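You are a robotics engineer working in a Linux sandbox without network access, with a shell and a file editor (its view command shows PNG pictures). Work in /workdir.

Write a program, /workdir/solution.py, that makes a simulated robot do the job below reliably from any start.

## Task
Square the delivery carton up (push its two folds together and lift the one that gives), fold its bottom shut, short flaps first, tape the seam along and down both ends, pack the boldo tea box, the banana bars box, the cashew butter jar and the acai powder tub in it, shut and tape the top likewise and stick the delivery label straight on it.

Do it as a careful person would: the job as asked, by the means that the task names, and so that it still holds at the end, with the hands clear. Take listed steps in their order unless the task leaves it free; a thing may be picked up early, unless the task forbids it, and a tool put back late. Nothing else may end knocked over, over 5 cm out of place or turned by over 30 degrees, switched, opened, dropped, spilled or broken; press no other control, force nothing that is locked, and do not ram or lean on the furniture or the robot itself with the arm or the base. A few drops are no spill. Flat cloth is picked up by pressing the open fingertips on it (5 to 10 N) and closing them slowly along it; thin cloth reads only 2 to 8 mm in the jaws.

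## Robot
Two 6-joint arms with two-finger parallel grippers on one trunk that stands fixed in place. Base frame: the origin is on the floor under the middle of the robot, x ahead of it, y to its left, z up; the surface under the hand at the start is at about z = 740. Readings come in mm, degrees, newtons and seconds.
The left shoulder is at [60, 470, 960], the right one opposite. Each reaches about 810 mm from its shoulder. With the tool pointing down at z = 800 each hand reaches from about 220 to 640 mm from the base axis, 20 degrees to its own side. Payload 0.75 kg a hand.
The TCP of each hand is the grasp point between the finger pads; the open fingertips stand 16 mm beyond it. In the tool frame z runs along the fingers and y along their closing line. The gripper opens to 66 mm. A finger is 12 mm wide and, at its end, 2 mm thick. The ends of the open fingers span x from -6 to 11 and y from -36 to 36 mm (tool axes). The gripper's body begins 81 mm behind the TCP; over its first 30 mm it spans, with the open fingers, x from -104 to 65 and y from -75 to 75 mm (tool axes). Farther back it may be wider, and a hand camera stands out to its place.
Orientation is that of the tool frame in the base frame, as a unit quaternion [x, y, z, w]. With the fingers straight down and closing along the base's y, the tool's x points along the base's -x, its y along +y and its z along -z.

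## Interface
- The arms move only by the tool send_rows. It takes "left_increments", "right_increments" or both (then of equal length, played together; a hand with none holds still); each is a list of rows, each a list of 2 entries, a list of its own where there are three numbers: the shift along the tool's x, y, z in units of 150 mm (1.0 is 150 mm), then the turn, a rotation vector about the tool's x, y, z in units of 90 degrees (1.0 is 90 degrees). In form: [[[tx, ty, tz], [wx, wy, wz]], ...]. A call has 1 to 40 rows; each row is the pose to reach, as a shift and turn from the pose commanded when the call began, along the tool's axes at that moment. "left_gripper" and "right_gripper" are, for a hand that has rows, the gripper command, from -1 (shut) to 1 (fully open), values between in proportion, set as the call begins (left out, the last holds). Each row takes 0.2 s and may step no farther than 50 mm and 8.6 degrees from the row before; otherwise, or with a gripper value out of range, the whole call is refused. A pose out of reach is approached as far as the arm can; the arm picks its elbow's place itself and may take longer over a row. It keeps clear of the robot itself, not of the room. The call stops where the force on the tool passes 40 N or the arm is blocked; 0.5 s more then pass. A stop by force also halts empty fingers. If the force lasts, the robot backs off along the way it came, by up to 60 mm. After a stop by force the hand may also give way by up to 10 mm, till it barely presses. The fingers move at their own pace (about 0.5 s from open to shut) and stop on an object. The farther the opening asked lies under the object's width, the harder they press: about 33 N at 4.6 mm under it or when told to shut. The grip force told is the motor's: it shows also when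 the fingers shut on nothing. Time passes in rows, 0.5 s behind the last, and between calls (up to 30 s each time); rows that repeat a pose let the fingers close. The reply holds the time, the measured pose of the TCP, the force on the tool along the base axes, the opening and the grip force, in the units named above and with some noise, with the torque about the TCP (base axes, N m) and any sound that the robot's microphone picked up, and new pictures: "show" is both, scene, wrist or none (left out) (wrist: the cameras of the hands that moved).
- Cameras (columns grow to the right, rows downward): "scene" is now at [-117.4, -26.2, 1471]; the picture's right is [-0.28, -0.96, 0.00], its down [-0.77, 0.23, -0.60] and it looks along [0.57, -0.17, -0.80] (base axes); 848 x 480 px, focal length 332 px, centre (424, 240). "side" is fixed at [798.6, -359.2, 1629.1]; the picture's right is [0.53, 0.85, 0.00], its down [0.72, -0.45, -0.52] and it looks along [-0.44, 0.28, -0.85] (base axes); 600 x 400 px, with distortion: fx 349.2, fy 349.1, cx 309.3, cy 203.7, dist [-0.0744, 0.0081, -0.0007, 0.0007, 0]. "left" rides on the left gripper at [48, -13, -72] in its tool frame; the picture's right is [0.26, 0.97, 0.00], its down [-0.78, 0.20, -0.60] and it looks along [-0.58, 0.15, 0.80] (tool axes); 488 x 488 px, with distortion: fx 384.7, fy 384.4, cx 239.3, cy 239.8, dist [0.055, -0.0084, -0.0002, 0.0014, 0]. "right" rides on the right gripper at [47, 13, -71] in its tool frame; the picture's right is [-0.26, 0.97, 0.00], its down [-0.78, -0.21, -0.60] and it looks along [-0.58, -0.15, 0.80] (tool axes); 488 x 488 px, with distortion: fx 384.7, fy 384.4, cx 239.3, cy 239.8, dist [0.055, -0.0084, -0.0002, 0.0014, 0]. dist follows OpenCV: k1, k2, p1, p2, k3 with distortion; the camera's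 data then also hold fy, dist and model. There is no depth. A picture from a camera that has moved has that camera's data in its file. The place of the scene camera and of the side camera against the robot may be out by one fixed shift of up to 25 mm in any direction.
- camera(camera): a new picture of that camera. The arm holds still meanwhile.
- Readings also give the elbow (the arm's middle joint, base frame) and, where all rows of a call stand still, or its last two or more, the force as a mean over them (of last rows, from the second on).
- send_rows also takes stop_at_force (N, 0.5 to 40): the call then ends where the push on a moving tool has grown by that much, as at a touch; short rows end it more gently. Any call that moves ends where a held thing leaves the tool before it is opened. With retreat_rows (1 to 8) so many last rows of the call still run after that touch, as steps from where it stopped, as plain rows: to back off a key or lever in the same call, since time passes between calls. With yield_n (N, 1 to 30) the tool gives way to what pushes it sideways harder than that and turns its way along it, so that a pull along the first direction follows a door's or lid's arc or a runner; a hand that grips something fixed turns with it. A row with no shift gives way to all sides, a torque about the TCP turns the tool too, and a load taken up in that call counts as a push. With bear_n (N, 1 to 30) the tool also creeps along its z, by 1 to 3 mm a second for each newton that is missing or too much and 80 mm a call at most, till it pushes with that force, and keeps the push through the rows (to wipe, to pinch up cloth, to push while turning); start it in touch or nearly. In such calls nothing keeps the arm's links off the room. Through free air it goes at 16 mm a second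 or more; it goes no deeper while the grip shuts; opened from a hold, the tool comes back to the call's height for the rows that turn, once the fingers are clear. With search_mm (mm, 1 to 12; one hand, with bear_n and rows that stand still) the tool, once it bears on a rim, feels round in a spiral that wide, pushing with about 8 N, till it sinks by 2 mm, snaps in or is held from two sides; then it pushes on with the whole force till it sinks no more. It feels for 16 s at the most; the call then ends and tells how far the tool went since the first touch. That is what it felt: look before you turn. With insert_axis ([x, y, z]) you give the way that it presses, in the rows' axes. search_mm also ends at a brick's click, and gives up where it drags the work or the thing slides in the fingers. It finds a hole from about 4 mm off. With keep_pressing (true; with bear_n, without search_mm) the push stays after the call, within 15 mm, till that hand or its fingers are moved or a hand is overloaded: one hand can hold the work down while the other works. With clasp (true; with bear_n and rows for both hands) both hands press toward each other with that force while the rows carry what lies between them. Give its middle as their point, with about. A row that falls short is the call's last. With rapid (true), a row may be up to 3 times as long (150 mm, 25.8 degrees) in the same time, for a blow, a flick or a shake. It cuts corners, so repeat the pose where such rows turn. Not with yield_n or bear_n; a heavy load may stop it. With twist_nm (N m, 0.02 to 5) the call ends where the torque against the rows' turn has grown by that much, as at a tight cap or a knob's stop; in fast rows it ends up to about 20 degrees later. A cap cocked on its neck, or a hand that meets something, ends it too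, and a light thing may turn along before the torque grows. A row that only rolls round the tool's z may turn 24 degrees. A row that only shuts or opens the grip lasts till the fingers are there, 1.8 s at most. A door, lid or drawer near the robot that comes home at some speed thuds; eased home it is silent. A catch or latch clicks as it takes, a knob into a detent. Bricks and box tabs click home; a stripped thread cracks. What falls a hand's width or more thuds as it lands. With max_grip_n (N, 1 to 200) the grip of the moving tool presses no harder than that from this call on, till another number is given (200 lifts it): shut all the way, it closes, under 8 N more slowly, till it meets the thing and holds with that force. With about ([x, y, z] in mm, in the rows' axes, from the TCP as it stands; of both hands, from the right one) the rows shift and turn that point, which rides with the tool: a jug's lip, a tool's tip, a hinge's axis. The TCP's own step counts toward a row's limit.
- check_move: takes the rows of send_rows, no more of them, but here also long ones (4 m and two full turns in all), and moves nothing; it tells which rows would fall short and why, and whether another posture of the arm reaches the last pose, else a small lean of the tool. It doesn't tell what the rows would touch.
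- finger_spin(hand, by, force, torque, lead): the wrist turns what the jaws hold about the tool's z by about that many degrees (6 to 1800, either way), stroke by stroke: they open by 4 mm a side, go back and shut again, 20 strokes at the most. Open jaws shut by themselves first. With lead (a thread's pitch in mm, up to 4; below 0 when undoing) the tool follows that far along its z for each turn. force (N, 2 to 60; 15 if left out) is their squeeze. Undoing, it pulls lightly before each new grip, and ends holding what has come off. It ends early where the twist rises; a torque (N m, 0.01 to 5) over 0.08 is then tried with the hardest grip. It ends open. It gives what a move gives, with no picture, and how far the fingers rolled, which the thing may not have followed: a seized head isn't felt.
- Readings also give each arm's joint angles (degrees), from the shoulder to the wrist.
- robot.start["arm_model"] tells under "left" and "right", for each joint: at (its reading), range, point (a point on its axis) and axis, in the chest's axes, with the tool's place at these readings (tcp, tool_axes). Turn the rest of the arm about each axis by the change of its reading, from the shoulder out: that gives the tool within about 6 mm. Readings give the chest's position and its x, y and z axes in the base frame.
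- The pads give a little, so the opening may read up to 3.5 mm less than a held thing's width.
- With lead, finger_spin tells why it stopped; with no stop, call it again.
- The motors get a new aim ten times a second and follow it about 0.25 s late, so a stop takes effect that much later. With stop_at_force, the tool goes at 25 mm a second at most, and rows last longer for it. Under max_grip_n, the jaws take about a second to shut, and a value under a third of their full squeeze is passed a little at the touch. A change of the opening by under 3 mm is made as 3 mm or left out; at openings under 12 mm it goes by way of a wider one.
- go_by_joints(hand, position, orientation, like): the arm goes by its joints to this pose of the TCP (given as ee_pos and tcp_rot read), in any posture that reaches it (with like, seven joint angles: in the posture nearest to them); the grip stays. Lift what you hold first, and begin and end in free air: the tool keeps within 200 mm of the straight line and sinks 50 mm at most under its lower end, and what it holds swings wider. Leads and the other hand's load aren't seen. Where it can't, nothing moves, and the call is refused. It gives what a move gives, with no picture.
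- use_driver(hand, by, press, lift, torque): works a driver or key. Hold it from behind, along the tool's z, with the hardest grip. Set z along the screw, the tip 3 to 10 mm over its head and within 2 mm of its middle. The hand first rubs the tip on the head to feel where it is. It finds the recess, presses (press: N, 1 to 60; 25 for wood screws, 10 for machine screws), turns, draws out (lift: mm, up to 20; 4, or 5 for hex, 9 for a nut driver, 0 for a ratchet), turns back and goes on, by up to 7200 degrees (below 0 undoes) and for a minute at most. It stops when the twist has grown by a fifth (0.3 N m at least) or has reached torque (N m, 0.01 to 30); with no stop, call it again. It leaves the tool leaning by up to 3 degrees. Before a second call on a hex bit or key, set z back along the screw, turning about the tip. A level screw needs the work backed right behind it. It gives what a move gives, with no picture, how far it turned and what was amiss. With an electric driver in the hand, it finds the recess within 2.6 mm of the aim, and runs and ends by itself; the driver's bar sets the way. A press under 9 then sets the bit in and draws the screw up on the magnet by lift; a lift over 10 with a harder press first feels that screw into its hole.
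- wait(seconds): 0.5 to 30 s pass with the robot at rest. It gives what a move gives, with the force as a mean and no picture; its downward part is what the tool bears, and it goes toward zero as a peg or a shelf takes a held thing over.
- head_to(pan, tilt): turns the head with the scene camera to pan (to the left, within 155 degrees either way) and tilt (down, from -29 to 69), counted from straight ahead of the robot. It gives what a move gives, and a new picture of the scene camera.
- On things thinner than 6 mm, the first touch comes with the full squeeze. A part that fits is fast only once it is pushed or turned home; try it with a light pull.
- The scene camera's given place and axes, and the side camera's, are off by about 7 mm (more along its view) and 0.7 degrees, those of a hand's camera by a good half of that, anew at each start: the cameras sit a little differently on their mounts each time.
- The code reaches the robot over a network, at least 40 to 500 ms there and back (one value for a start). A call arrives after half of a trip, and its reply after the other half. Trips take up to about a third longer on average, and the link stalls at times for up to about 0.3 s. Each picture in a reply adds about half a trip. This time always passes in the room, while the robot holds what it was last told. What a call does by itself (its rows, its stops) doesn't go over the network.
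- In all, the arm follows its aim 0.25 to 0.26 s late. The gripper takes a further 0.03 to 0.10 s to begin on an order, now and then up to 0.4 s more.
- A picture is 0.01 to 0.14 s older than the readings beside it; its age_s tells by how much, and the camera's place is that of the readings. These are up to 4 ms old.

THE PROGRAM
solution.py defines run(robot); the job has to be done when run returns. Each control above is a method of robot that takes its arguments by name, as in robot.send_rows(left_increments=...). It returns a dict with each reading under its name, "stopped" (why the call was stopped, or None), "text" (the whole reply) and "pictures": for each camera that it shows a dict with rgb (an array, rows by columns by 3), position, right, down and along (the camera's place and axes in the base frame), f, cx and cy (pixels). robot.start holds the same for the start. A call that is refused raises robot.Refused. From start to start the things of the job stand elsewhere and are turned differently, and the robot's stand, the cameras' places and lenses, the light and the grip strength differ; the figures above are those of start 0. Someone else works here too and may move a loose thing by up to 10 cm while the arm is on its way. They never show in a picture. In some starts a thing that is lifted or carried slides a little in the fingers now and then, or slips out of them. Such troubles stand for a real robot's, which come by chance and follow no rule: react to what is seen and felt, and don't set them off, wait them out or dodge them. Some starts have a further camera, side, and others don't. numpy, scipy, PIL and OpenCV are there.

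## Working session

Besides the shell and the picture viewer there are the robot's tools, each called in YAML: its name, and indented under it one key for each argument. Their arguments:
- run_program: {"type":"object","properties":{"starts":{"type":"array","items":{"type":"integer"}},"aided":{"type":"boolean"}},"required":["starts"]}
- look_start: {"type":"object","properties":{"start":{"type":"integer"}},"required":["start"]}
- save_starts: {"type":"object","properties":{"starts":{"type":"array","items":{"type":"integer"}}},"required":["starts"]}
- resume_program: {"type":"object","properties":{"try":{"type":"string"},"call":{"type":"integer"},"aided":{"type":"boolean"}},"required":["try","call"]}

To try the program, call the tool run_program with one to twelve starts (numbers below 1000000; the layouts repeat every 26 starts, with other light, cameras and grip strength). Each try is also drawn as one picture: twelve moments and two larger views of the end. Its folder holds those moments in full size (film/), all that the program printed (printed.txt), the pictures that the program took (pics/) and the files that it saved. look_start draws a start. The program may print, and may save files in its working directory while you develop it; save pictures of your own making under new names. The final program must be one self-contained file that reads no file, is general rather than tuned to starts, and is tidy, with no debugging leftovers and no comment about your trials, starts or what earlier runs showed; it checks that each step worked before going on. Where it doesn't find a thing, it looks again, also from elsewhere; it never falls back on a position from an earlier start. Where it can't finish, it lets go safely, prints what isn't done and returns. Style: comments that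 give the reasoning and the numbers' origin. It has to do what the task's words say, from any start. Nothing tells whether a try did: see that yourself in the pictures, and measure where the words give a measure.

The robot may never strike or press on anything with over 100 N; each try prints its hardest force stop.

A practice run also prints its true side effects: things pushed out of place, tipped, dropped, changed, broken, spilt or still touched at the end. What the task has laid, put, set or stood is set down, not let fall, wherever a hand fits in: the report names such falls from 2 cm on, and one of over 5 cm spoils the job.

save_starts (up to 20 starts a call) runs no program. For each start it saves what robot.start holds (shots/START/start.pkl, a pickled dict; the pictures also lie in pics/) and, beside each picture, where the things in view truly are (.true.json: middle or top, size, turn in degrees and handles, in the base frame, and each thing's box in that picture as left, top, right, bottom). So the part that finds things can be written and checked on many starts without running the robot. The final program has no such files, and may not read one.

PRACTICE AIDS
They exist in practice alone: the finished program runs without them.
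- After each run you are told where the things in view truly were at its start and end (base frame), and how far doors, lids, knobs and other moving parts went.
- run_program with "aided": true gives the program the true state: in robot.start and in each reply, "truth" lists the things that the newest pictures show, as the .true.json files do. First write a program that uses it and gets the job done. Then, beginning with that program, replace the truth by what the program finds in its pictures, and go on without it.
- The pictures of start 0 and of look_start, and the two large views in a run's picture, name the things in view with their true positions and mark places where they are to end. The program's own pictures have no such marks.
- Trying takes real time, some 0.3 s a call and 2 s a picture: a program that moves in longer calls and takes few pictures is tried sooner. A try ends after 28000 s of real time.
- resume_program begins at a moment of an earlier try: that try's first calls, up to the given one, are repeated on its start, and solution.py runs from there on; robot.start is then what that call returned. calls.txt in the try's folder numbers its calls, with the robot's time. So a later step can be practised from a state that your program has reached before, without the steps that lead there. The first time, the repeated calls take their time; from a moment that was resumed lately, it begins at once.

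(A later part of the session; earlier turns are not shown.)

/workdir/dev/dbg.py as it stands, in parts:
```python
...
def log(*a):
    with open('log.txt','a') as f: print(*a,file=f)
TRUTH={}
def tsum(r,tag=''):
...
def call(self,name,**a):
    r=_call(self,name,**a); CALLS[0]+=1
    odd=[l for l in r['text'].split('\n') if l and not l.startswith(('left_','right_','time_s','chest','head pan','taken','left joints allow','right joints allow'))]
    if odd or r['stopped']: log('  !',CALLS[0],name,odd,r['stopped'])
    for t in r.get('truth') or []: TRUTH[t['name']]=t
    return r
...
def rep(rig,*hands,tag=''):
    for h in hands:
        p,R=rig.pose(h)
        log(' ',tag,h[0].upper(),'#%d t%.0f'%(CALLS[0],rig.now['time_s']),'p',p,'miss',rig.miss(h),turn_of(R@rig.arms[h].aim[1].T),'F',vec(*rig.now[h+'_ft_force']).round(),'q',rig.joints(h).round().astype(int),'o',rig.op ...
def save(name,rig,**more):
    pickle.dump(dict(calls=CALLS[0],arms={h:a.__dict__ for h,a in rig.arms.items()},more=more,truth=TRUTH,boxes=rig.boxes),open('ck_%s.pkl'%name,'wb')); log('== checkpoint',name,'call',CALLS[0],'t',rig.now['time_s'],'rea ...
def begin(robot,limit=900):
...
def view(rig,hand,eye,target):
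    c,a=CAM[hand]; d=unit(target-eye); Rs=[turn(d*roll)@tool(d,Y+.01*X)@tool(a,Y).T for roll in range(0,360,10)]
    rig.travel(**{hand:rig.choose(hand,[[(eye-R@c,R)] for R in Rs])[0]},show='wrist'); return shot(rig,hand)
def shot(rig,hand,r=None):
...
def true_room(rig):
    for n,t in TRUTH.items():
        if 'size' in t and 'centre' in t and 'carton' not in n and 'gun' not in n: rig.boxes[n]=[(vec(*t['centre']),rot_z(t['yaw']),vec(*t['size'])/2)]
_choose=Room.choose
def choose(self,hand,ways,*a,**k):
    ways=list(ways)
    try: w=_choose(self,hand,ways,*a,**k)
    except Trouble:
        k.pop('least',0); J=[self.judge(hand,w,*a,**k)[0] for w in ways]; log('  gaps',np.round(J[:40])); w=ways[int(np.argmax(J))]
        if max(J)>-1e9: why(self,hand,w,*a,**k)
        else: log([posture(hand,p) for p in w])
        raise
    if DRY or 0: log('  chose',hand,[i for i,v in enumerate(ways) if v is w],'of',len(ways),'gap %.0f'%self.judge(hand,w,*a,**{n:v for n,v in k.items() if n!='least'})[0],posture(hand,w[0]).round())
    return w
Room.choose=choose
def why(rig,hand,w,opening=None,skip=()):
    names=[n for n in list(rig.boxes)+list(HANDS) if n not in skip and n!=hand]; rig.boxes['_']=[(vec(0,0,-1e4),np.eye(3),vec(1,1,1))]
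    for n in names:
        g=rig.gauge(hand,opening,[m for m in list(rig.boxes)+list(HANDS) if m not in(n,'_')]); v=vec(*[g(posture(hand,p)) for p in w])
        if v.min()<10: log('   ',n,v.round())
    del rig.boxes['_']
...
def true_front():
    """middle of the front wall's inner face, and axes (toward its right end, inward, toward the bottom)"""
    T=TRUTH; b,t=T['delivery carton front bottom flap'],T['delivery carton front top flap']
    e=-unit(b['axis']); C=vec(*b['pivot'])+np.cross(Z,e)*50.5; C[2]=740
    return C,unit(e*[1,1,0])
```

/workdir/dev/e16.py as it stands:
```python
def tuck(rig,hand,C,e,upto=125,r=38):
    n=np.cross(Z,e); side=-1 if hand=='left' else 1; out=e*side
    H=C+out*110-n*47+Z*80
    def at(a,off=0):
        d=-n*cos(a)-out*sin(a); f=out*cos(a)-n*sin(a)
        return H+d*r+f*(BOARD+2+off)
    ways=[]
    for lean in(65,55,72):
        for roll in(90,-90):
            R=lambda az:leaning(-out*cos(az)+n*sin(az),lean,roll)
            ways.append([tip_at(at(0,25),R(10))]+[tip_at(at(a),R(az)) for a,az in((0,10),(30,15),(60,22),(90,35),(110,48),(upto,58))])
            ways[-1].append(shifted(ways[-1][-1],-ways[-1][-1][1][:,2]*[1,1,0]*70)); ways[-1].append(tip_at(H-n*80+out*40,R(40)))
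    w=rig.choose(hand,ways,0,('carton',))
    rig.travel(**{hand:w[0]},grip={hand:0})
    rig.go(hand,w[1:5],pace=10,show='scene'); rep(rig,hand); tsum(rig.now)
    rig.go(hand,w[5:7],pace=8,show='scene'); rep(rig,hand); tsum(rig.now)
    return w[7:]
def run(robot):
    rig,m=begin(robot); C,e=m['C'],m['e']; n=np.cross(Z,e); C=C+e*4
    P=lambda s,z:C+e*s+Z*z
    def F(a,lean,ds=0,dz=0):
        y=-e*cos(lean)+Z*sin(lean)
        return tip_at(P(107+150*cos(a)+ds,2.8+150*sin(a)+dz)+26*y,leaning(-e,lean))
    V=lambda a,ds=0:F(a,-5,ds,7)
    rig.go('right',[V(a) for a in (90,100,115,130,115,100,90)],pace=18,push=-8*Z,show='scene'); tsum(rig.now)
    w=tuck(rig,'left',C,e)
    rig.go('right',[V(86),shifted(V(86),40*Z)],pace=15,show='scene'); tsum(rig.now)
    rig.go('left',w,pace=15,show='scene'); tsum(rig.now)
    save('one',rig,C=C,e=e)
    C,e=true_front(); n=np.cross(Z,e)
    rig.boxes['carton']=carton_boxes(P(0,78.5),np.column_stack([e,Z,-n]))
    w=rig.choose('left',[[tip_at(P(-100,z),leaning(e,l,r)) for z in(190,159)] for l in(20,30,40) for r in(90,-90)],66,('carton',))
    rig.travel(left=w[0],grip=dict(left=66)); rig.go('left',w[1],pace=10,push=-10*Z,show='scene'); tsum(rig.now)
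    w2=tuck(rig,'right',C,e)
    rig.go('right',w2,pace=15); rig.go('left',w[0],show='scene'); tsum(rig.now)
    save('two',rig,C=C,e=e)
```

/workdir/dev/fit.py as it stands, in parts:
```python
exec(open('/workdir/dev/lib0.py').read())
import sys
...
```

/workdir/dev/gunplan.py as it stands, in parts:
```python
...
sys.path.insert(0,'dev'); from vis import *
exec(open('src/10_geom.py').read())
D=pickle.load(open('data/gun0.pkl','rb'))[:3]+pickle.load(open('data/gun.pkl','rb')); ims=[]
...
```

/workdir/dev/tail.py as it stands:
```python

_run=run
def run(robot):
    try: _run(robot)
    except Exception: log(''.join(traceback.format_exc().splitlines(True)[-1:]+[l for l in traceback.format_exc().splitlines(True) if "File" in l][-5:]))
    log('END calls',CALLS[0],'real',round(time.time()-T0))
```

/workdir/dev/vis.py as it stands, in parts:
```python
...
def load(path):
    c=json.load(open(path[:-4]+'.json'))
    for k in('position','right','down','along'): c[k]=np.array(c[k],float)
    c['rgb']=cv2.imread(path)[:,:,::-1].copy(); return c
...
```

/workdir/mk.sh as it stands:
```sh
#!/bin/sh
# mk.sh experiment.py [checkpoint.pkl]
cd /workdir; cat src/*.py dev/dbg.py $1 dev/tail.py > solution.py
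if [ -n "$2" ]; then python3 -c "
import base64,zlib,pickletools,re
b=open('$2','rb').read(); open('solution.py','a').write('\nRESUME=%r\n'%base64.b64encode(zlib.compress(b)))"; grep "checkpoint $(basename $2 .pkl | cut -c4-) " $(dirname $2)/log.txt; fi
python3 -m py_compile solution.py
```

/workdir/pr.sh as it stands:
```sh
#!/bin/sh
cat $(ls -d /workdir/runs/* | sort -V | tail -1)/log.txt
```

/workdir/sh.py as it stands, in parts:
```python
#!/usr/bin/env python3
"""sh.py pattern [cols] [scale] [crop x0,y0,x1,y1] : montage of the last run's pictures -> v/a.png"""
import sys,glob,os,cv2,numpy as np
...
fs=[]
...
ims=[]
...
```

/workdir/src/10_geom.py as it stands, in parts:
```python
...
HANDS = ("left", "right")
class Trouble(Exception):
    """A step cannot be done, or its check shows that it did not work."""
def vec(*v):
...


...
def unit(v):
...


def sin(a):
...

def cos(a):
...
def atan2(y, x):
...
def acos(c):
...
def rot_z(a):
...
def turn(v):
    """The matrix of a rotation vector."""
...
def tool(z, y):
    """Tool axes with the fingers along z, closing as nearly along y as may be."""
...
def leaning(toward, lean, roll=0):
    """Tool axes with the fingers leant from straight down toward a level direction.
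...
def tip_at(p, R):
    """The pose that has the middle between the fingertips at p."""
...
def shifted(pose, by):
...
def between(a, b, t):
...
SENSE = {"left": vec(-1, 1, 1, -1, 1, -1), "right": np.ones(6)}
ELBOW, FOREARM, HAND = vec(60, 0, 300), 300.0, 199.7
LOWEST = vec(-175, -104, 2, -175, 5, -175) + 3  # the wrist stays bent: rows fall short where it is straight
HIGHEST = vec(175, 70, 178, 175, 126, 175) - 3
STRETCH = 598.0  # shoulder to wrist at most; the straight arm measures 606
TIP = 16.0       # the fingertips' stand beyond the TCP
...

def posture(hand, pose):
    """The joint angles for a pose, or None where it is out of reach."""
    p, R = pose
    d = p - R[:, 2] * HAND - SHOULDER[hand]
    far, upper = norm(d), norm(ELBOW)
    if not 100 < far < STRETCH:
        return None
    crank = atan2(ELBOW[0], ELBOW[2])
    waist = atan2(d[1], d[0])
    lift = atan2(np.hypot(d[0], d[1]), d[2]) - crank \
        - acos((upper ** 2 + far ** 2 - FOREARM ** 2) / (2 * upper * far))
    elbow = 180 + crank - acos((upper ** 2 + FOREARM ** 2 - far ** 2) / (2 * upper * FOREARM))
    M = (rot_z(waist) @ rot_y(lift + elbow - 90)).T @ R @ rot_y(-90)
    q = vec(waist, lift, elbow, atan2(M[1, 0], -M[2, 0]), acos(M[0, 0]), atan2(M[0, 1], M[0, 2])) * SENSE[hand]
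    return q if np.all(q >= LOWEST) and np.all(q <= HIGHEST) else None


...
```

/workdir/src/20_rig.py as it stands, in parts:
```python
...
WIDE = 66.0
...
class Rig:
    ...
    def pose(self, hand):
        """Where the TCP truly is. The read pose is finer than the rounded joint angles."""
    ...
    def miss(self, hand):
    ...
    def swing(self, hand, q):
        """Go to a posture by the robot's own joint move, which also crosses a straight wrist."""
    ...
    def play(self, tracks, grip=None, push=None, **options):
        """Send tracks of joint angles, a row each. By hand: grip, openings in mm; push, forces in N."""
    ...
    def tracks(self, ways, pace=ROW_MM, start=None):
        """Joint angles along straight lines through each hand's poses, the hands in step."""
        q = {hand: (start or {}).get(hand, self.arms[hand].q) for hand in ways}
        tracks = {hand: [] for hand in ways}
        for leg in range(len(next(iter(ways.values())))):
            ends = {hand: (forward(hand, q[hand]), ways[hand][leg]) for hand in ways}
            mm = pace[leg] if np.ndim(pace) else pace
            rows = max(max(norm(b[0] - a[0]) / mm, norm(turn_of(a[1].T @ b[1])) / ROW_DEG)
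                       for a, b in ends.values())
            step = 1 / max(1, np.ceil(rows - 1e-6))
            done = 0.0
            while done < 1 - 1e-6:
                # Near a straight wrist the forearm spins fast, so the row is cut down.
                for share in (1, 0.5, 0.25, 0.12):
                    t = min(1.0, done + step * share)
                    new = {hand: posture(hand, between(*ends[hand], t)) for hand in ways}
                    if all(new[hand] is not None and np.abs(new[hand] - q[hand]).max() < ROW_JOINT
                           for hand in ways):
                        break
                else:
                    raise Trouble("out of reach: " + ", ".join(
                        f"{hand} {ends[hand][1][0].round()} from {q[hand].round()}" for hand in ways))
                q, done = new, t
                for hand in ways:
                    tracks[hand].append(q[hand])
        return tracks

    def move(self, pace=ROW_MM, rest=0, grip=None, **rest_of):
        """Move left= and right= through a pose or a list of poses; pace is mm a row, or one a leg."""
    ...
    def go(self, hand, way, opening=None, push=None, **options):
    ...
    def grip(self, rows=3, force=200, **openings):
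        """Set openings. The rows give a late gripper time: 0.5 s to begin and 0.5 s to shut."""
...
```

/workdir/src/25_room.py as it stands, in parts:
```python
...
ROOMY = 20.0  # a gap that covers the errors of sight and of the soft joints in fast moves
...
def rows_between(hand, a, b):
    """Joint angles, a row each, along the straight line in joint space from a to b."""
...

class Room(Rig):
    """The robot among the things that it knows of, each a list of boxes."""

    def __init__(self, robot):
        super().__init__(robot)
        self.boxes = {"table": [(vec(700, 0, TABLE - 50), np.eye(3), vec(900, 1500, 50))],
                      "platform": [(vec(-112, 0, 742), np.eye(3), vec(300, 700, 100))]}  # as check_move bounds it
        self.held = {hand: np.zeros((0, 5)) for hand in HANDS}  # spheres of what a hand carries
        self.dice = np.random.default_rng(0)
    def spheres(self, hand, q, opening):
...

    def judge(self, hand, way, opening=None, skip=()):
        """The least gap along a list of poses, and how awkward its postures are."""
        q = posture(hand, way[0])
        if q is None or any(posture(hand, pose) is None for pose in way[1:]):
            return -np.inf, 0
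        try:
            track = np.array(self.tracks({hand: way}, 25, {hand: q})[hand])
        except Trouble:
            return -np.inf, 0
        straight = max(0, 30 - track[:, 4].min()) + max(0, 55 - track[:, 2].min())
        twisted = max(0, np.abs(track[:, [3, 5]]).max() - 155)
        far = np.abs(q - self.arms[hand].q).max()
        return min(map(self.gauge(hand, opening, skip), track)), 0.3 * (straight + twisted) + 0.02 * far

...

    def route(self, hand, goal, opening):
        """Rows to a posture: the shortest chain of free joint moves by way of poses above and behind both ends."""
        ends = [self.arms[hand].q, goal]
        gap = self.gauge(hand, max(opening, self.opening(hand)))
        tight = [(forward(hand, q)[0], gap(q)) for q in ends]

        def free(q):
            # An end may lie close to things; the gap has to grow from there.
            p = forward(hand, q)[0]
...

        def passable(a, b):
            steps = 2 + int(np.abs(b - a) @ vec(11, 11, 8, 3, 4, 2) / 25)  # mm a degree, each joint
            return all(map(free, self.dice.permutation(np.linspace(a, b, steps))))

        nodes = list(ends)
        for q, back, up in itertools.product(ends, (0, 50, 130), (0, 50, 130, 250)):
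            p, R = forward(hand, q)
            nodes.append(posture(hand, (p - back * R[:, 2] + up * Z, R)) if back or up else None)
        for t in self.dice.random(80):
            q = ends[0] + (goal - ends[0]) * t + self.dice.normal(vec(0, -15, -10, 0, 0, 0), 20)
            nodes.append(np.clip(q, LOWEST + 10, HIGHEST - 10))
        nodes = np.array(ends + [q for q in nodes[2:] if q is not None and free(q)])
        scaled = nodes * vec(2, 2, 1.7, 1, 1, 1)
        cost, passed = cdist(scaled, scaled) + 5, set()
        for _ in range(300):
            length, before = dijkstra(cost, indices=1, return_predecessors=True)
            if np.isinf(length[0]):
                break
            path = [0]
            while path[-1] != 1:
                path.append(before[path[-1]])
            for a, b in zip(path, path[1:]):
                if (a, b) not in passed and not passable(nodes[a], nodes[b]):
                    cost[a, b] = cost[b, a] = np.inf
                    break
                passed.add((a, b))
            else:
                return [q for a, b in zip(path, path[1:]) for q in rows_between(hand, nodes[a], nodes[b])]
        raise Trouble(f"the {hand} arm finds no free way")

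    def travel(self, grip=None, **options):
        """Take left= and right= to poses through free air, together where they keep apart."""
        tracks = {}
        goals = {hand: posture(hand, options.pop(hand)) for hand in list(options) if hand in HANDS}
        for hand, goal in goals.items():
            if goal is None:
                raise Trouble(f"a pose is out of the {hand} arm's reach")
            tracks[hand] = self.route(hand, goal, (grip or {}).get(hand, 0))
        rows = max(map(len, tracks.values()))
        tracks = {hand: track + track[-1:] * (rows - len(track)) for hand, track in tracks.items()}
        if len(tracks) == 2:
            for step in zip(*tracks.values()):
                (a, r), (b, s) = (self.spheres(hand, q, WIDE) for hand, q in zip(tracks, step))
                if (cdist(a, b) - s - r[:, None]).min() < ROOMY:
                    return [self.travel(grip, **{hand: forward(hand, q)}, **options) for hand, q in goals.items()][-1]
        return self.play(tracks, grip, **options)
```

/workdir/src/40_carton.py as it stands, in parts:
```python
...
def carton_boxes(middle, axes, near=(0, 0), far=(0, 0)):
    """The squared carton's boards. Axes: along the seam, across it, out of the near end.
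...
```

```bash
cd /workdir && python3 - <<'EOF'
import pickle
s=pickle.load(open('shots/0/start.pkl','rb'))
m=s['arm_model']['left']
print([ (j['range']) for j in (m['joints'] if 'joints' in m else [])] or m)
EOF
python3 - <<'EOF'
def sub(f,*pairs):
    s=open(f).read()
    for a,b in zip(pairs[::2],pairs[1::2]):
        assert s.count(a)==1,(f,a,s.count(a)); s=s.replace(a,b)
    open(f,'w').write(s)
open('/workdir/dev/ed.py','w').write('''def sub(f,*pairs):
    s=open(f).read()
    for a,b in zip(pairs[::2],pairs[1::2]):
        assert s.count(a)==1,(f,a,s.count(a)); s=s.replace(a,b)
    open(f,'w').write(s)
def cut(f,a,b,new):
    """replace from the first a up to (not including) the next b; b None = to the end"""
    s=open(f).read(); i=s.index(a); j=len(s) if b is None else s.index(b,i+1)
    open(f,'w').write(s[:i]+new+s[j:])
''')
EOF
cat > /tmp/p.py <<'EOF'
import sys; sys.path.insert(0,'/workdir/dev'); from ed import *
sub('src/10_geom.py',
"LOWEST = vec(-175, -104, 2, -175, 5, -175) + 3  # the wrist stays bent: rows fall short where it is straight\n","LOWEST = vec(-175, -104, 2, -175, -105, -175) + 3\n",
"STRETCH = 598.0 ","BENT = 8.0       # rows fall short where the wrist is straighter than this\nSTRETCH = 598.0 ",
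'''def posture(hand, pose):
    """The joint angles for a pose, or None where it is out of reach."""''','''def posture(hand, pose, bend=1):
    """The joint angles for a pose with the wrist bent to the side of that sign; None if out of reach."""''',
'''    q = vec(waist, lift, elbow, atan2(M[1, 0], -M[2, 0]), acos(M[0, 0]), atan2(M[0, 1], M[0, 2])) * SENSE[hand]
    return q if np.all(q >= LOWEST) and np.all(q <= HIGHEST) else None''','''    s = np.sign(bend)
    q = SENSE[hand] * (waist, lift, elbow, atan2(s * M[1, 0], -s * M[2, 0]), s * acos(M[0, 0]),
                       atan2(s * M[0, 1], s * M[0, 2]))
    return q if np.all(q >= LOWEST) and np.all(q <= HIGHEST) and abs(q[4]) >= BENT else None''')
sub('src/20_rig.py',"posture(hand, between(*ends[hand], t)) for","posture(hand, between(*ends[hand], t), q[hand][4]) for")
cut('src/25_room.py','    def judge(','    def route(','''    def judge(self, hand, way, gap):
        """The least gap along a way, and how awkward its postures are."""
        try:
            track = np.array(self.tracks({hand: way}, 25, {hand: way.start})[hand])
        except Trouble:
            return -np.inf, 0
        straight = max(0, 30 - np.abs(track[:, 4]).min()) + max(0, 55 - track[:, 2].min())
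        twisted = max(0, np.abs(track[:, [3, 5]]).max() - 155)
        far = np.abs(way.start - self.arms[hand].q).max()
        return min(map(gap, track)), 0.3 * (straight + twisted) + 0.02 * far

    def choose(self, hand, ways, opening=None, skip=(), least=3.0):
        """Of several lists of poses that would do, the one with most room; the earlier, the better liked."""
        best, best_score, gauge = None, -np.inf, self.gauge(hand, opening, skip)
        for (rank, poses), bend in itertools.product(enumerate(ways), (1, -1)):
            if best_score > ROOMY - 0.1 * rank:
                break
            if all(posture(hand, pose, bend) is not None for pose in poses):
                way = Way(poses, posture(hand, poses[0], bend))
                gap, awkward = self.judge(hand, way, gauge)
                score = min(gap, ROOMY) - awkward - 0.1 * rank
                if gap >= least and score > best_score:
                    best, best_score = way, score
        if best is None:
            raise Trouble(f"the {hand} hand has no room or reach for its next move")
        return best

''')
sub('src/25_room.py','class Room(Rig):','''class Way(list):
    """Poses to pass, and the posture in which to begin."""

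    def __init__(self, poses, start):
        super().__init__(poses)
        self.start = start


class Room(Rig):''',
"up * Z, R)) if back","up * Z, R), q[4]) if back",
'''        nodes = np.array(ends + [q for q in nodes[2:] if q is not None and free(q)])
''','''        if ends[0][4] * goal[4] < 0:
            nodes += [np.r_[q[:4], bend, q[5]] for q in nodes[-40:] for bend in (-BENT - 2, BENT + 2)]
        nodes = np.array(ends + [q for q in nodes[2:] if q is not None and abs(q[4]) >= BENT and free(q)])
''',
'''        for _ in range(300):
''','''        # The wrist goes over to its other side only by a short step of that joint alone.
        rest = np.delete(nodes, 4, 1)
        cost[(np.outer(nodes[:, 4], nodes[:, 4]) < 0) & (cdist(rest, rest) > 0)] = np.inf
        cost[(np.outer(nodes[:, 4], nodes[:, 4]) < -(BENT + 3) ** 2)] = np.inf
        for _ in range(300):
''')
cut('src/25_room.py','    def travel(',None,'''    def travel(self, grip=None, **options):
        """Take left= and right= through free air to where their ways begin, together where they keep apart."""
        ways = {hand: options.pop(hand) for hand in list(options) if hand in HANDS}
        tracks = {hand: self.route(hand, way.start, (grip or {}).get(hand, 0)) for hand, way in ways.items()}
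        rows = max(map(len, tracks.values()))
        tracks = {hand: track + track[-1:] * (rows - len(track)) for hand, track in tracks.items()}
        over = [hand for hand in ways if ways[hand].start[4] * self.arms[hand].q[4] < 0]

        def apart(*step):
            (a, r), (b, s) = (self.spheres(hand, q, WIDE) for hand, q in zip(tracks, step))
            return (cdist(a, b) - s - r[:, None]).min() > ROOMY

        if len(ways) == 2 and (over or not all(map(apart, *tracks.values()))):
            return [self.travel(grip, **{hand: way}, **options) for hand, way in ways.items()][-1]
        for hand in over:
            row = next(k for k, q in enumerate(tracks[hand]) if q[4] * self.arms[hand].q[4] < 0)
            self.play({hand: tracks[hand][:row] or [self.arms[hand].q]}, grip)
            tracks[hand] = tracks[hand][row:]
            self.swing(hand, tracks[hand][0])
        return self.play(tracks, grip, **options)


''')
sub('src/25_room.py',"                return [q for a, b in zip(path, path[1:]) for q in rows_between(hand, nodes[a], nodes[b])]",
"                rows = [q for a, b in zip(path, path[1:]) for q in rows_between(hand, nodes[a], nodes[b])]\n                return [q for q in rows if abs(q[4]) >= BENT]")
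cut('dev/dbg.py','def choose(','def why(','''def choose(self,hand,ways,opening=None,skip=(),least=3.0):
    ways=list(ways); g=self.gauge(hand,opening,skip)
    try: w=_choose(self,hand,ways,opening,skip,least)
    except Trouble:
        if QUIET[0]: raise
        W=[Way(w,posture(hand,w[0],b)) for w in ways for b in(1,-1) if all(posture(hand,p,b) is not None for p in w)]
        J=[self.judge(hand,w,g)[0] for w in W]; log('  gaps',hand,len(W),'of',len(ways),np.round(sorted(J)[-8:]))
        if J and max(J)>-1e9: why(self,hand,W[int(np.argmax(J))],opening,skip)
        else: log(['x' if posture(hand,p) is None else posture(hand,p).round() for p in ways[0]])
        raise
    if DRY: log('  chose',hand,[i for i,v in enumerate(ways) if v[0] is w[0] and v[-1] is w[-1]],'of',len(ways),'gap %.0f'%self.judge(hand,w,g)[0],w.start.round())
    return w
Room.choose=choose; QUIET=[False]
def goto(rig,hand,*poses,**k): return rig.travel(**{hand:rig.choose(hand,[[p] for p in poses],least=-5)},**k)
''')
sub('dev/dbg.py',"g(posture(hand,p)) for","g(posture(hand,p,w.start[4])) for","for R in Rs])[0]}","for R in Rs])}")
sub('dev/e16.py',"rig.travel(**{hand:w[0]}","rig.travel(**{hand:w}","rig.travel(left=w[0]","rig.travel(left=w")
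EOF
python3 /tmp/p.py; ./mk.sh dev/e16.py runs/029_start0/ck_held.pkl; ./dry.py
```

```text
{'at': [53.99, 26.09, 0.0, 69.81, -0.02, 85.0, 53.64], 'range': [[-175.0, 175.0], [-104.0, 70.0], [0.0, 0.0], [2.0, 178.0], [-175.0, 175.0], [-105.0, 126.0], [-175.0, 175.0]], 'point': [[60.0, 470.0, -48.1], [60.0, 470.0, 0.0], [60.0, 470.0, 0.0], [169.0, 320.0, 243.2], [286.0, 159.1, 222.6], [344.4, 78.6, 212.3], [343.5, 80.0, 107.6]], 'axis': [[0.0, 0.0, -1.0], [0.809, 0.5879, 0.0], [0.0, 0.0, 0.0], [0.809, 0.5879, 0.0], [-0.5847, 0.8047, 0.1029], [0.809, 0.5878, 0.0004], [0.009, -0.013, 0.9999]], 'slides': [False, False, False, False, False, False, False], 'tcp': [342.7, 81.2, 12.6], 'tool_axes': [[-1.0, 0.0054, 0.0083], [0.0055, 0.9999, 0.0129], [-0.0082, 0.013, -0.9999]]}
== checkpoint held call 16 t 29.6 real 46
  gaps left 8 of 6 [-inf -inf -inf -inf -inf -inf -21. -20.]
    platform [ 22.  21.  15.  16.  17.   8.   7. -17. -20.]
sol.Trouble: the left hand has no room or reach for its next move
  File "solution.py", line 713, in run
  File "solution.py", line 699, in run
  File "solution.py", line 686, in tuck
  File "solution.py", line 649, in choose
  File "solution.py", line 452, in choose

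END calls 17 real 0
```

```bash
cd /workdir && cat > /tmp/p.py <<'EOF'
import sys; sys.path.insert(0,'/workdir/dev'); from ed import *
sub('dev/e16.py',"            ways[-1].append(shifted(ways[-1][-1],-ways[-1][-1][1][:,2]*[1,1,0]*70)); ways[-1].append(tip_at(H-n*80+out*40,R(40)))\n","","return w[7:]","return w[5::-1]")
EOF
python3 /tmp/p.py; ./mk.sh dev/e16.py runs/029_start0/ck_held.pkl; ./dry.py
```

```text
== checkpoint held call 16 t 29.6 real 46
  chose left [1] of 6 gap 17 [ 57.  37. 110. -40. -37.  23.]
== checkpoint one call 24 t 21.000000000000004 real 0
  chose left [5] of 6 gap 96 [ 52.  41.  59.  32.  52. -53.]
  chose right [3] of 6 gap 19 [-10.  14. 152. -97. -56.  16.]
== checkpoint two call 35 t 44.400000000000006 real 1
END calls 35 real 1
```

resume_program:
  try: "029_start0"
  call: 16
  aided: true

```text
start 0: the program ran to its end; ended at 71 s after 17 calls; force stops 0; side effects: none; picture: runs/031_start0/film.png
truly, at the start (base frame, mm): boldo tea box middle [259.0, 185.0, 770.0], turned 67.0 degrees; delivery carton inside top [339.0, -188.0, 818.0], turned -92.0 degrees; banana bars box middle [415.0, 50.0, 761.0], turned -15.0 degrees; cashew butter jar middle [389.0, 217.0, 773.0], turned 52.0 degrees; acai powder tub middle [558.0, -55.0, 777.0], turned 93.0 degrees; delivery label middle [535.0, 95.0, 815.0], turned -87.0 degrees; label feeder middle [561.0, 96.0, 777.0], turned -87.0 degrees; delivery carton back wall middle [379.0, -339.0, 751.0], turned to 178.0 degrees (shut 90.0, open 0.0); delivery carton back top flap middle [467.0, -342.0, 751.0], turned to 0.0 degrees (shut 90.0, open 0.0); delivery carton back bottom flap middle [290.0, -336.0, 751.0], turned to 0.0 degrees (shut 90.0, open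 0.0); delivery carton left bottom flap middle [300.0, -152.0, 748.0], turned to 0.0 degrees (shut 90.0, open 0.0); delivery carton left wall middle [385.0, -154.0, 748.0], turned to 2.0 degrees (shut 90.0, open 0.0); delivery carton front top flap middle [472.0, -193.0, 742.0], turned to 0.0 degrees (shut 90.0, open 0.0); delivery carton front bottom flap middle [295.0, -187.0, 742.0], turned to 0.0 degrees (shut 90.0, open 0.0); delivery carton left top flap middle [470.0, -157.0, 748.0], turned to 0.0 degrees (shut 90.0, open 0.0); leaflet middle [736.0, -259.0, 873.0], turned -87.0 degrees
truly, at the end (base frame, mm): delivery carton middle [389.0, -120.0, 742.0], turned -97.0 degrees; boldo tea box middle [259.0, 185.0, 770.0], turned 67.0 degrees; banana bars box middle [428.0, 299.0, 761.0], turned -15.0 degrees; cashew butter jar middle [389.0, 217.0, 773.0], turned 52.0 degrees; acai powder tub middle [558.0, -55.0, 777.0], turned 93.0 degrees; delivery label middle [535.0, 95.0, 815.0], turned -87.0 degrees; delivery carton back wall middle [380.0, -190.0, 878.0], turned to 118.3 degrees (shut 90.0, open 0.0); delivery carton back bottom flap middle [292.0, -179.0, 877.0], turned to 0.8 degrees (shut 90.0, open 0.0); delivery carton right wall middle [371.0, -266.0, 809.0], turned to 61.7 degrees (shut 90.0, open 0.0); delivery carton right bottom flap middle [286.0, -255.0, 809.0], turned to 0.0 degrees (shut 90.0, open 0.0); delivery carton left wall middle [399.0, -44.0, 811.0], turned to 61.7 degrees (shut 90.0, open 0.0); delivery carton back top flap middle [468.0, -201.0, 878.0], turned to 0.0 degrees (shut 90.0, open 0.0); delivery carton left bottom flap middle [314.0, -34.0, 810.0], turned to 1.3 degrees (shut 90.0, open 0.0); delivery carton right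 top flap middle [455.0, -276.0, 809.0], turned to -0.0 degrees (shut 90.0, open 0.0); delivery carton left top flap middle [483.0, -55.0, 811.0], turned to 0.0 degrees (shut 90.0, open 0.0); delivery carton front bottom flap middle [301.0, -108.0, 742.0], turned to 0.0 degrees (shut 90.0, open 0.0)
truly, parts that move: delivery carton back wall turns from 90 (shut) to 0 (open) degrees: 178 at the start, 87.5 to 178 on the way, 118.3 at the end; delivery carton back top flap turns from 90 (shut) to 0 (open) degrees: 0 at the start, 0 to 0 on the way, 0 at the end; delivery carton back bottom flap turns from 90 (shut) to 0 (open) degrees: 0 at the start, 0 to 0.8 on the way, 0.8 at the end; delivery carton left bottom flap turns from 90 (shut) to 0 (open) degrees: 0 at the start, 0 to 1.4 on the way, 1.3 at the end; delivery carton left wall turns from 90 (shut) to 0 (open) degrees: 2 at the start, 2 to 92.6 on the way, 61.7 at the end; delivery carton front top flap turns from 90 (shut) to 0 (open) degrees: 0 at the start, 0 to 0 on the way, 0 at the end; delivery carton front bottom flap turns from 90 (shut) to 0 (open) degrees: 0 at the start, 0 to 0 on the way, 0 at the end; delivery carton left top flap turns from 90 (shut) to 0 (open) degrees: 0 at the start, 0 to 0 on the way, 0 at the end
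```

```bash
cd /workdir && ./pr.sh; ./sh.py '*scene' 5 1 300,100,600,360
```

```text
  TRUE  C[381, -197, 742] y-91 tilt0 W=92 B:l?,r0,f0,b0 T:l0,r0,f0,b0 
   L #21 t43 p [ 323.8 -106.9  826.1] miss [-1.3  0.4 -0.7] [ 0.3 -0.1 -0.3] F [-3.  8.  5.] q [ 69  45  93  27 -24 -20] o 0.0
  TRUE  C[380, -214, 742] y-82 tilt0 W=65 B:l1,r0,f0,b0 T:l0,r0,f?,b0 
   L #22 t45 p [ 342.8 -108.4  826.5] miss [-1.  -0.  -0.3] [ 0.3 -0.3 -0.3] F [-2. 10.  5.] q [ 74  50  81  77 -37 -55] o 0.0
  TRUE  C[380, -214, 742] y-82 tilt0 W=65 B:l1,r0,f0,b0 T:l0,r0,f?,b0 
  TRUE  C[380, -214, 742] y-82 tilt0 W=65 B:l1,r0,f0,b0 T:l0,r?,f0,b0 
  TRUE  C[380, -214, 742] y-82 tilt0 W=65 B:l1,r0,f0,b0 T:l0,r0,f?,b0 
== checkpoint one call 24 t 50.4 real 54
  TRUE  C[380, -214, 742] y-82 tilt0 W=65 B:l1,r0,f0,b0 T:l0,r0,f?,b0 
   R #30 t65 p [ 331.5 -304.7  828.9] miss [-0.7 -0.5 -0.3] [-0.2 -0.   0.1] F [ 6.  1. -9.] q [  6  14 153 113  49  14] o 0.0
  TRUE  C[379, -134, 742] y-98 tilt0 W=61 B:l1,r0,f0,b0 T:l0,r0,f?,b0 
   R #31 t67 p [ 350.6 -302.4  828.6] miss [-0.5 -0.9 -0.6] [-0.1 -0.  -0.1] F [ 4. -0. -7.] q [ 21  13 157 158  46   4] o 0.0
  TRUE  C[389, -120, 742] y-97 tilt0 W=61 B:l1,r0,f0,b0 T:l0,r0,f?,b0 
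  TRUE  C[389, -120, 742] y-97 tilt0 W=61 B:l1,r0,f0,b0 T:l0,r0,f?,b0 
== checkpoint two call 33 t 71.1 real 97
END calls 33 real 97
/workdir/runs/031_start0 9
```

View /workdir/v/a.png

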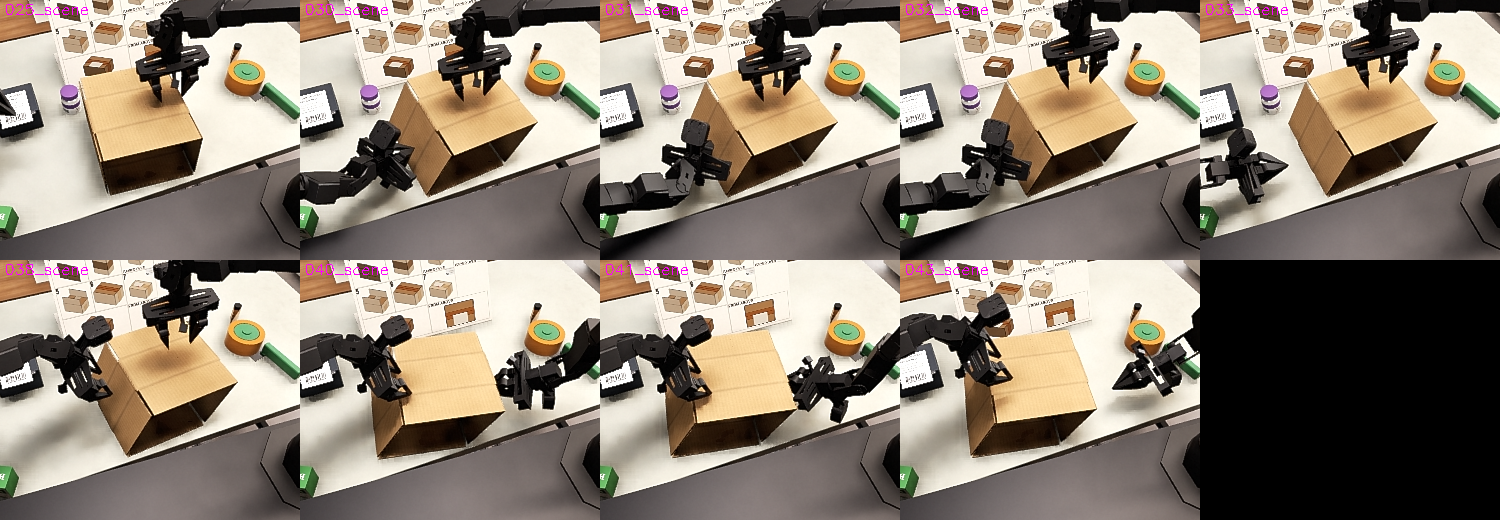

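```bash
cd /workdir && cat > dev/e17.py <<'EOF'
def run(robot):
    rig,m=begin(robot); D=tool(-Z,X)
    def drags(z,f,tag):
        o=[]
        for y in(-330,-390,-330):
            rig.go('right',tip_at(vec(380,y,z),D),pace=15,push=-f*Z); o+=[rig.miss('right'),vec(*rig.now['right_ft_force']).round()]
        log(tag,f,*o[2:]); 
    goto(rig,'right',tip_at(vec(380,-390,790),D)); drags(790,0,'air')
    rig.go('right',tip_at(vec(380,-360,770),D)); rig.go('right',tip_at(vec(380,-360,750),D),pace=8)
    for f in(8,16,26):
        drags(750,f,'free')
        r=rig.call('camera',camera='scene'); tsum(r)
    w=rig.choose('left',[[tip_at(vec(380,-110,z),leaning(-Y,35,r)) for z in(790,750)] for r in(90,-90)],66,('carton','table'))
    rig.travel(left=w); rig.go('left',w[1],pace=8); rig.go('left',w[1],push=-35*Z); rep(rig,'left')
    for f in(8,16,26):
        drags(750,f,'pinned')
        r=rig.call('camera',camera='scene'); tsum(r)
    rig.go('right',[tip_at(vec(380,-330,790),D),tip_at(vec(560,-400,790),D),tip_at(vec(560,-400,750),D)]); rig.go('right',tip_at(vec(560,-400,740),D),pace=5)
    for z,f in((740,8),(740,20),(770,0)):
        o=[]
        for y in(-330,-390,-330):
            rig.go('right',tip_at(vec(560,y,z),D),pace=15,push=-f*Z); o+=[rig.miss('right'),vec(*rig.now['right_ft_force']).round()]
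        log('table',f,*o[2:])
EOF
./mk.sh dev/e17.py runs/027_start0/ck_parked.pkl; ./dry.py
```

```text
== checkpoint parked call 8 t 14.5 real 30
  chose right [0] of 1 gap 39 [ 14.  15. 125.   0.  40. 104.]
air 0 [-0.  0. -0.] [-0.  0. -0.] [-0.  0.  0.] [-0.  0. -0.]
free 8 [0. 0. 0.] [-0.  0. -0.] [-0. -0. -0.] [-0.  0. -0.]
free 16 [0. 0. 0.] [-0.  0. -0.] [-0.  0. -0.] [-0.  0. -0.]
free 26 [0. 0. 0.] [-0.  0. -0.] [-0.  0. -0.] [-0.  0. -0.]
  chose left [1] of 2 gap 73 [ 55.  55.  58.  30.  42. -53.]
pinned 8 [0. 0. 0.] [-0.  0. -0.] [-0.  0. -0.] [-0.  0. -0.]
pinned 16 [0. 0. 0.] [-0.  0. -0.] [-0.  0. -0.] [-0.  0. -0.]
pinned 26 [0. 0. 0.] [-0.  0. -0.] [-0.  0. -0.] [-0.  0. -0.]
table 8 [ 0.  0. -0.] [-0.  0. -0.] [ 0. -0. -0.] [-0.  0. -0.]
table 20 [ 0.  0. -0.] [-0.  0. -0.] [ 0. -0. -0.] [-0.  0. -0.]
table 0 [ 0.  0. -0.] [-0.  0. -0.] [ 0. -0.  0.] [-0.  0. -0.]
END calls 52 real 0
```

resume_program:
  try: "027_start0"
  call: 8
  aided: true

```text
start 0: the program ran to its end; ended at 50 s after 28 calls; force stops 1, the hardest at 40 N; side effects: ord carton back is still touched; ord carton left is still touched; picture: runs/032_start0/film.png
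truly, at the start (base frame, mm): boldo tea box middle [259.0, 185.0, 770.0], turned 67.0 degrees; delivery carton inside top [339.0, -188.0, 818.0], turned -92.0 degrees; banana bars box middle [415.0, 50.0, 761.0], turned -15.0 degrees; cashew butter jar middle [389.0, 217.0, 773.0], turned 52.0 degrees; acai powder tub middle [558.0, -55.0, 777.0], turned 93.0 degrees; delivery label middle [535.0, 95.0, 815.0], turned -87.0 degrees; label feeder middle [561.0, 96.0, 777.0], turned -87.0 degrees; delivery carton back wall middle [379.0, -339.0, 751.0], turned to 178.0 degrees (shut 90.0, open 0.0); delivery carton back top flap middle [467.0, -342.0, 751.0], turned to 0.0 degrees (shut 90.0, open 0.0); delivery carton back bottom flap middle [290.0, -336.0, 751.0], turned to 0.0 degrees (shut 90.0, open 0.0); delivery carton left bottom flap middle [300.0, -152.0, 748.0], turned to 0.0 degrees (shut 90.0, open 0.0); delivery carton left wall middle [385.0, -154.0, 748.0], turned to 2.0 degrees (shut 90.0, open 0.0); delivery carton front top flap middle [472.0, -193.0, 742.0], turned to 0.0 degrees (shut 90.0, open 0.0); delivery carton front bottom flap middle [295.0, -187.0, 742.0], turned to 0.0 degrees (shut 90.0, open 0.0); delivery carton left top flap middle [470.0, -157.0, 748.0], turned to 0.0 degrees (shut 90.0, open 0.0); leaflet middle [736.0, -259.0, 873.0], turned -87.0 degrees
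truly, at the end (base frame, mm): boldo tea box middle [259.0, 185.0, 770.0], turned 67.0 degrees; delivery carton inside top [337.0, -163.0, 819.0], turned -87.0 degrees; banana bars box middle [428.0, 299.0, 761.0], turned -15.0 degrees; cashew butter jar middle [389.0, 217.0, 773.0], turned 52.0 degrees; acai powder tub middle [558.0, -55.0, 777.0], turned 93.0 degrees; delivery label middle [535.0, 95.0, 815.0], turned -87.0 degrees; delivery carton left wall middle [380.0, -125.0, 749.0], turned to 2.0 degrees (shut 90.0, open 0.0); delivery carton back wall middle [391.0, -310.0, 751.0], turned to 178.0 degrees (shut 90.0, open 0.0); delivery carton left top flap middle [464.0, -120.0, 749.0], turned to 0.0 degrees (shut 90.0, open 0.0); delivery carton left bottom flap middle [295.0, -130.0, 749.0], turned to 0.0 degrees (shut 90.0, open 0.0); delivery carton back bottom flap middle [302.0, -315.0, 751.0], turned to 0.0 degrees (shut 90.0, open 0.0); delivery carton front top flap middle [470.0, -155.0, 742.0], turned to 0.1 degrees (shut 90.0, open 0.0); delivery carton front bottom flap middle [293.0, -166.0, 742.0], turned to 0.0 degrees (shut 90.0, open 0.0); delivery carton back top flap middle [479.0, -305.0, 751.0], turned to 0.0 degrees (shut 90.0, open 0.0); green tape gun middle [471.0, -591.0, 769.0], turned 13.0 degrees; label feeder middle [561.0, 96.0, 777.0], turned -87.0 degrees
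truly, parts that move: delivery carton back wall turns from 90 (shut) to 0 (open) degrees: 178 at the start, 178 to 178 on the way, 178 at the end; delivery carton back top flap turns from 90 (shut) to 0 (open) degrees: 0 at the start, 0 to 0 on the way, 0 at the end; delivery carton back bottom flap turns from 90 (shut) to 0 (open) degrees: 0 at the start, 0 to 0 on the way, 0 at the end; delivery carton left bottom flap turns from 90 (shut) to 0 (open) degrees: 0 at the start, 0 to 0 on the way, 0 at the end; delivery carton left wall turns from 90 (shut) to 0 (open) degrees: 2 at the start, 2 to 2.1 on the way, 2 at the end; delivery carton front top flap turns from 90 (shut) to 0 (open) degrees: 0 at the start, 0 to 0.1 on the way, 0.1 at the end; delivery carton front bottom flap turns from 90 (shut) to 0 (open) degrees: 0 at the start, 0 to 0 on the way, 0 at the end; delivery carton left top flap turns from 90 (shut) to 0 (open) degrees: 0 at the start, 0 to 0 on the way, 0 at the end
```

```bash
cd /workdir && ./pr.sh
```

```text
air 0 [ 2.1 -0.   0.2] [ 9.  2. -5.] [-0.7 -1.4  1. ] [-8. -3.  2.]
free 8 [-1.9  1.4 -0.3] [ 8.  4. -4.] [ 0.5 -7.4 -0.3] [-6. -6.  8.]
  TRUE  in[334, -162, 822] y-89 W=2 B:l0,r?,f0,b0 T:l0,r?,f0,b0 
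free 16 [-2.8  5.5 -0.5] [7. 6. 2.] [  2.  -12.3  -0.4] [-6. -9. 16.]
  TRUE  in[334, -163, 822] y-88 W=2 B:l0,r?,f0,b0 T:l0,r?,f0,b0 
free 26 [-5.1  8.9 -0.7] [7. 7. 9.] [  3.  -15.9  -0.7] [ -6. -11.  20.]
  TRUE  in[336, -167, 822] y-88 W=2 B:l0,r?,f0,b0 T:l0,r?,f0,b0 
   L #29 t42 p [ 379.4 -102.9  765. ] miss [-0.6 -2.   1.9] [-0.4  0.7  0.7] F [-3.  5. 26.] q [ 55  60  57  33  38 -56] o 65.6
pinned 8 [-0.6  7.1  1.9] [7. 6. 2.] [  6.  -23.6   1.6] [ -6. -15.  15.]
  TRUE  in[336, -163, 818] y-87 W=2 B:l0,r?,f0,b0 T:l0,r?,f0,b0 
  ! 36 send_rows ['stops so far: 1, the hardest at 40 N', 'stopped in row 4 (right hand): the force on the tool passed its limit at 40 N (the readings are from after the stop); the commanded pose is now the measured one'] stopped in row 4 (right hand): the force on the tool passed its limit at 40 N (the readings are from after the stop); the commanded pose is now the measured one
<run_path>.Trouble: a move was stopped: stopped in row 4 (right hand): the force on the tool passed its limit at 40 N (the readings are from after the stop); the commanded pose is now the measured one
  File "solution.py", line 679, in drags
  File "solution.py", line 334, in go
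  File "solution.py", line 331, in move
  File "solution.py", line 296, in play
  File "solution.py", line 268, in lose_track

END calls 36 real 90
```

```bash
cd /workdir
cat > dev/e18.py <<'EOF'
def run(robot):
    rig,m=begin(robot); C,e=m['C'],m['e']; n=np.cross(Z,e); C=C+e*4
    P=lambda s,z:C+e*s+Z*z
    V=lambda a,dz=0:tip_at(P(107-26+150*cos(a),5+150*sin(a)+dz),leaning(-e,0))
    rig.go('right',[V(a) for a in (90,100,115,128)],pace=15,push=-6*Z,show='scene'); tsum(rig.now); rep(rig,'right')
    rig.call('wait',seconds=20)
    rig.go('right',[V(115),V(100),V(90)],pace=12,push=-4*Z,show='scene'); tsum(rig.now)
    rig.go('right',[V(90,10),V(90,50)],pace=[2,20],show='scene'); tsum(rig.now)
    rig.call('wait',seconds=5); tsum(rig.call('camera',camera='scene'))
    save('square',rig)
    C,e=true_front(); n=np.cross(Z,e); a=90 if DRY else TRUTH['delivery carton left wall']['now']
    M=P(75*cos(a),78.5); A=np.column_stack([e,Z,-n]); rig.boxes['carton']=carton_boxes(M,A)
    g=P(75*cos(a),5.2+150*sin(a))-n*84
    ways=[]
    for az in(20,10,0,30):
        for up in(Z,-Z):
            R=tool(rot_z(az)@n,up); w=[tip_at(g-R[:,2]*70,R),tip_at(g,R)]
            for t,yaw,z in((0,0,110),(30,0,165),(60,-20,175),(95,-45,165),(95,-90,155),(92,-90,127)):
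                T=rot_z(yaw)@turn(-e*t); w.append(tip_at(vec(*(M[:2]+(vec(420,-170)-M[:2])*t/92),740+z)+T@(g-M),T@R))
            ways.append(w)
    w=rig.choose('right',ways,40,('carton',))
    rig.travel(right=w,grip=dict(right=40),show='scene'); rig.go('right',w[1],pace=20); rig.grip(right=0,rows=4); rep(rig,'right')
    for k in range(2,8):
        rig.go('right',w[k],pace=25 if k<7 else 10,show='scene'); tsum(rig.now)
    rig.grip(right=40); rig.go('right',shifted(w[-1],80*Z),show='scene'); tsum(rig.now)
    save('flipped',rig)
EOF
./mk.sh dev/e18.py runs/029_start0/ck_held.pkl; ./dry.py
```

```text
== checkpoint held call 16 t 29.6 real 46
== checkpoint square call 22 t 35.0 real 0
  gaps right 12 of 8 [-inf -inf -inf -inf -26. -26. -26. -26.]
    platform [-26.  -5.   7. 141. 140. 136. 140. 139.]
sol.Trouble: the right hand has no room or reach for its next move
  File "solution.py", line 703, in run
  File "solution.py", line 694, in run
  File "solution.py", line 649, in choose
  File "solution.py", line 452, in choose

END calls 22 real 0
```

```bash
cd /workdir && cat > /tmp/p.py <<'EOF'
import sys; sys.path.insert(0,'/workdir/dev'); from ed import *
sub('dev/e18.py',"R=tool(rot_z(az)@n,up); w=[tip_at(g-R[:,2]*70,R)","R=tool(rot_z(az)@n-0.1*Z,up); w=[tip_at(g-n*55,R)")
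EOF
python3 /tmp/p.py; ./mk.sh dev/e18.py runs/029_start0/ck_held.pkl; ./dry.py
```

```text
== checkpoint held call 16 t 29.6 real 46
== checkpoint square call 22 t 35.0 real 0
  gaps right 8 of 8 [-inf -inf -inf -inf -15. -15. -15. -15.]
    platform [-15. -12.  16. 141. 136. 127. 137. 137.]
sol.Trouble: the right hand has no room or reach for its next move
  File "solution.py", line 703, in run
  File "solution.py", line 694, in run
  File "solution.py", line 649, in choose
  File "solution.py", line 452, in choose

END calls 22 real 0
```

```bash
cd /workdir && cat > dev/sq.py <<'EOF'
def true_flat():
    a=vec(*TRUTH['delivery carton left wall']['pivot']); b=vec(*TRUTH['delivery carton back wall']['pivot']); e=unit((b-a)*[1,1,0]); C=a-e*40; C[2]=740
    return C,e
def square(rig,C,e):
    n=np.cross(Z,e); rig.boxes['carton']=[(C+75*e+6*Z,np.column_stack([e,n,Z]),vec(185,126,6))]
    P=lambda s,z:C+e*s+Z*z
    def F(a,lean,ds=0,dz=0):
        y=-e*cos(lean)+Z*sin(lean)
        return tip_at(P(111+150*cos(a)+ds,2.8+150*sin(a)+dz)+26*y,leaning(-e,lean))
    L=rig.choose('left',[[tip_at(P(s,z),leaning(rot_z(y)@e,44,r)) for s,z in((-125,40),(-120,1),(-112,1))] for y in(0,10,20,30,-10) for r in(0,180)],0,('table','carton'))
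    RL=L[0][1]
    rig.travel(left=L,right=rig.choose('right',[[F(2,42,15,35),F(2,42),F(45,36),F(85,0)]],50,('table','carton')),grip=dict(left=0,right=50))
    rig.move(left=L[1:3],right=[F(2,42,7),F(2,42)],pace=[15,4])
    rig.move(left=[L[2]]*4,right=[F(a,42) for a in(2,2,6,16)],pace=6,push=dict(left=e*28,right=-e*28),show='scene'); tsum(rig.now)
    if TRUTH['delivery carton left wall']['now']<10 and not DRY: raise Trouble('flat')
    for As,f in((((30,40),(45,36)),14),(((60,30),(80,20)),6)):
        u=-e*cos(As[1][0]*.4)-Z*sin(As[1][0]*.4)
        rig.move(left=[L[2]]*len(As),right=[F(*a) for a in As],pace=18,push=dict(left=e*f,right=u*f))
    rig.go('right',F(85,0,0,2),pace=8,push=-8*Z)
    rig.go('left',[tip_at(P(-140,40),RL),tip_at(P(-200,130),RL),tip_at(P(-270,200),RL)])
    rig.boxes['carton']=carton_boxes(P(0,78.5),np.column_stack([e,Z,-n]))
EOF
cat > /tmp/p.py <<'EOF'
import sys; sys.path.insert(0,'/workdir/dev'); from ed import *
s=open('dev/e18.py').read()
s=s.replace("    rig,m=begin(robot); C,e=m['C'],m['e']; n=np.cross(Z,e); C=C+e*4\n",'''    rig,m=begin(robot)
    t=TRUTH['acai powder tub']; g=vec(*t['centre'])+Z*10; d=vec(520,260,g[2])
    w=rig.choose('left',[[(p,leaning(rot_z(a)@X,l,r)) for p in(g+80*Z,g,g+120*Z,d+120*Z,d,d+100*Z)] for l in(40,45,50) for a in(-45,-60) for r in(90,-90)],66,('acai powder tub','table'))
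    rig.travel(left=w); rig.go('left',w[1],pace=25); rig.grip(left=0,force=24,rows=6); rig.go('left',w[2:5],pace=30); rig.grip(left=66); rig.go('left',w[5]); t['centre']=d-10*Z; true_room(rig)
    C,e=true_flat(); c=C+75*e; d=vec(440,-170,740)-75*Y; D=tool(-Z,X)
    goto(rig,'right',tip_at(c+40*Z,D)); rig.go('right',[tip_at(c+10*Z,D),tip_at(d+10*Z,rot_z(2)@D)],pace=12,push=-10*Z); rig.go('right',tip_at(d+150*Z-100*Y,D),show='scene')
    C,e=(vec(440,-170,740),-Y) if DRY else true_flat(); log(C,e); square(rig,C,e); save('held',rig,C=C,e=e); n=np.cross(Z,e); C=C+e*4
''').replace("C,e=true_front();","C,e=(C,e) if DRY else true_front();")
open('dev/e19.py','w').write(open('dev/sq.py').read()+s)
EOF
python3 /tmp/p.py; ./mk.sh dev/e19.py runs/027_start0/ck_parked.pkl; ./dry.py
```

```text
== checkpoint parked call 8 t 14.5 real 30
  gaps left 6 of 12 [-27. -27. -17. -17.  -2.  -2.]
    label feeder [ 61.  -2. 101. 110.  72.  97.]
sol.Trouble: the left hand has no room or reach for its next move
  File "solution.py", line 730, in run
  File "solution.py", line 698, in run
  File "solution.py", line 649, in choose
  File "solution.py", line 452, in choose

END calls 8 real 0
```

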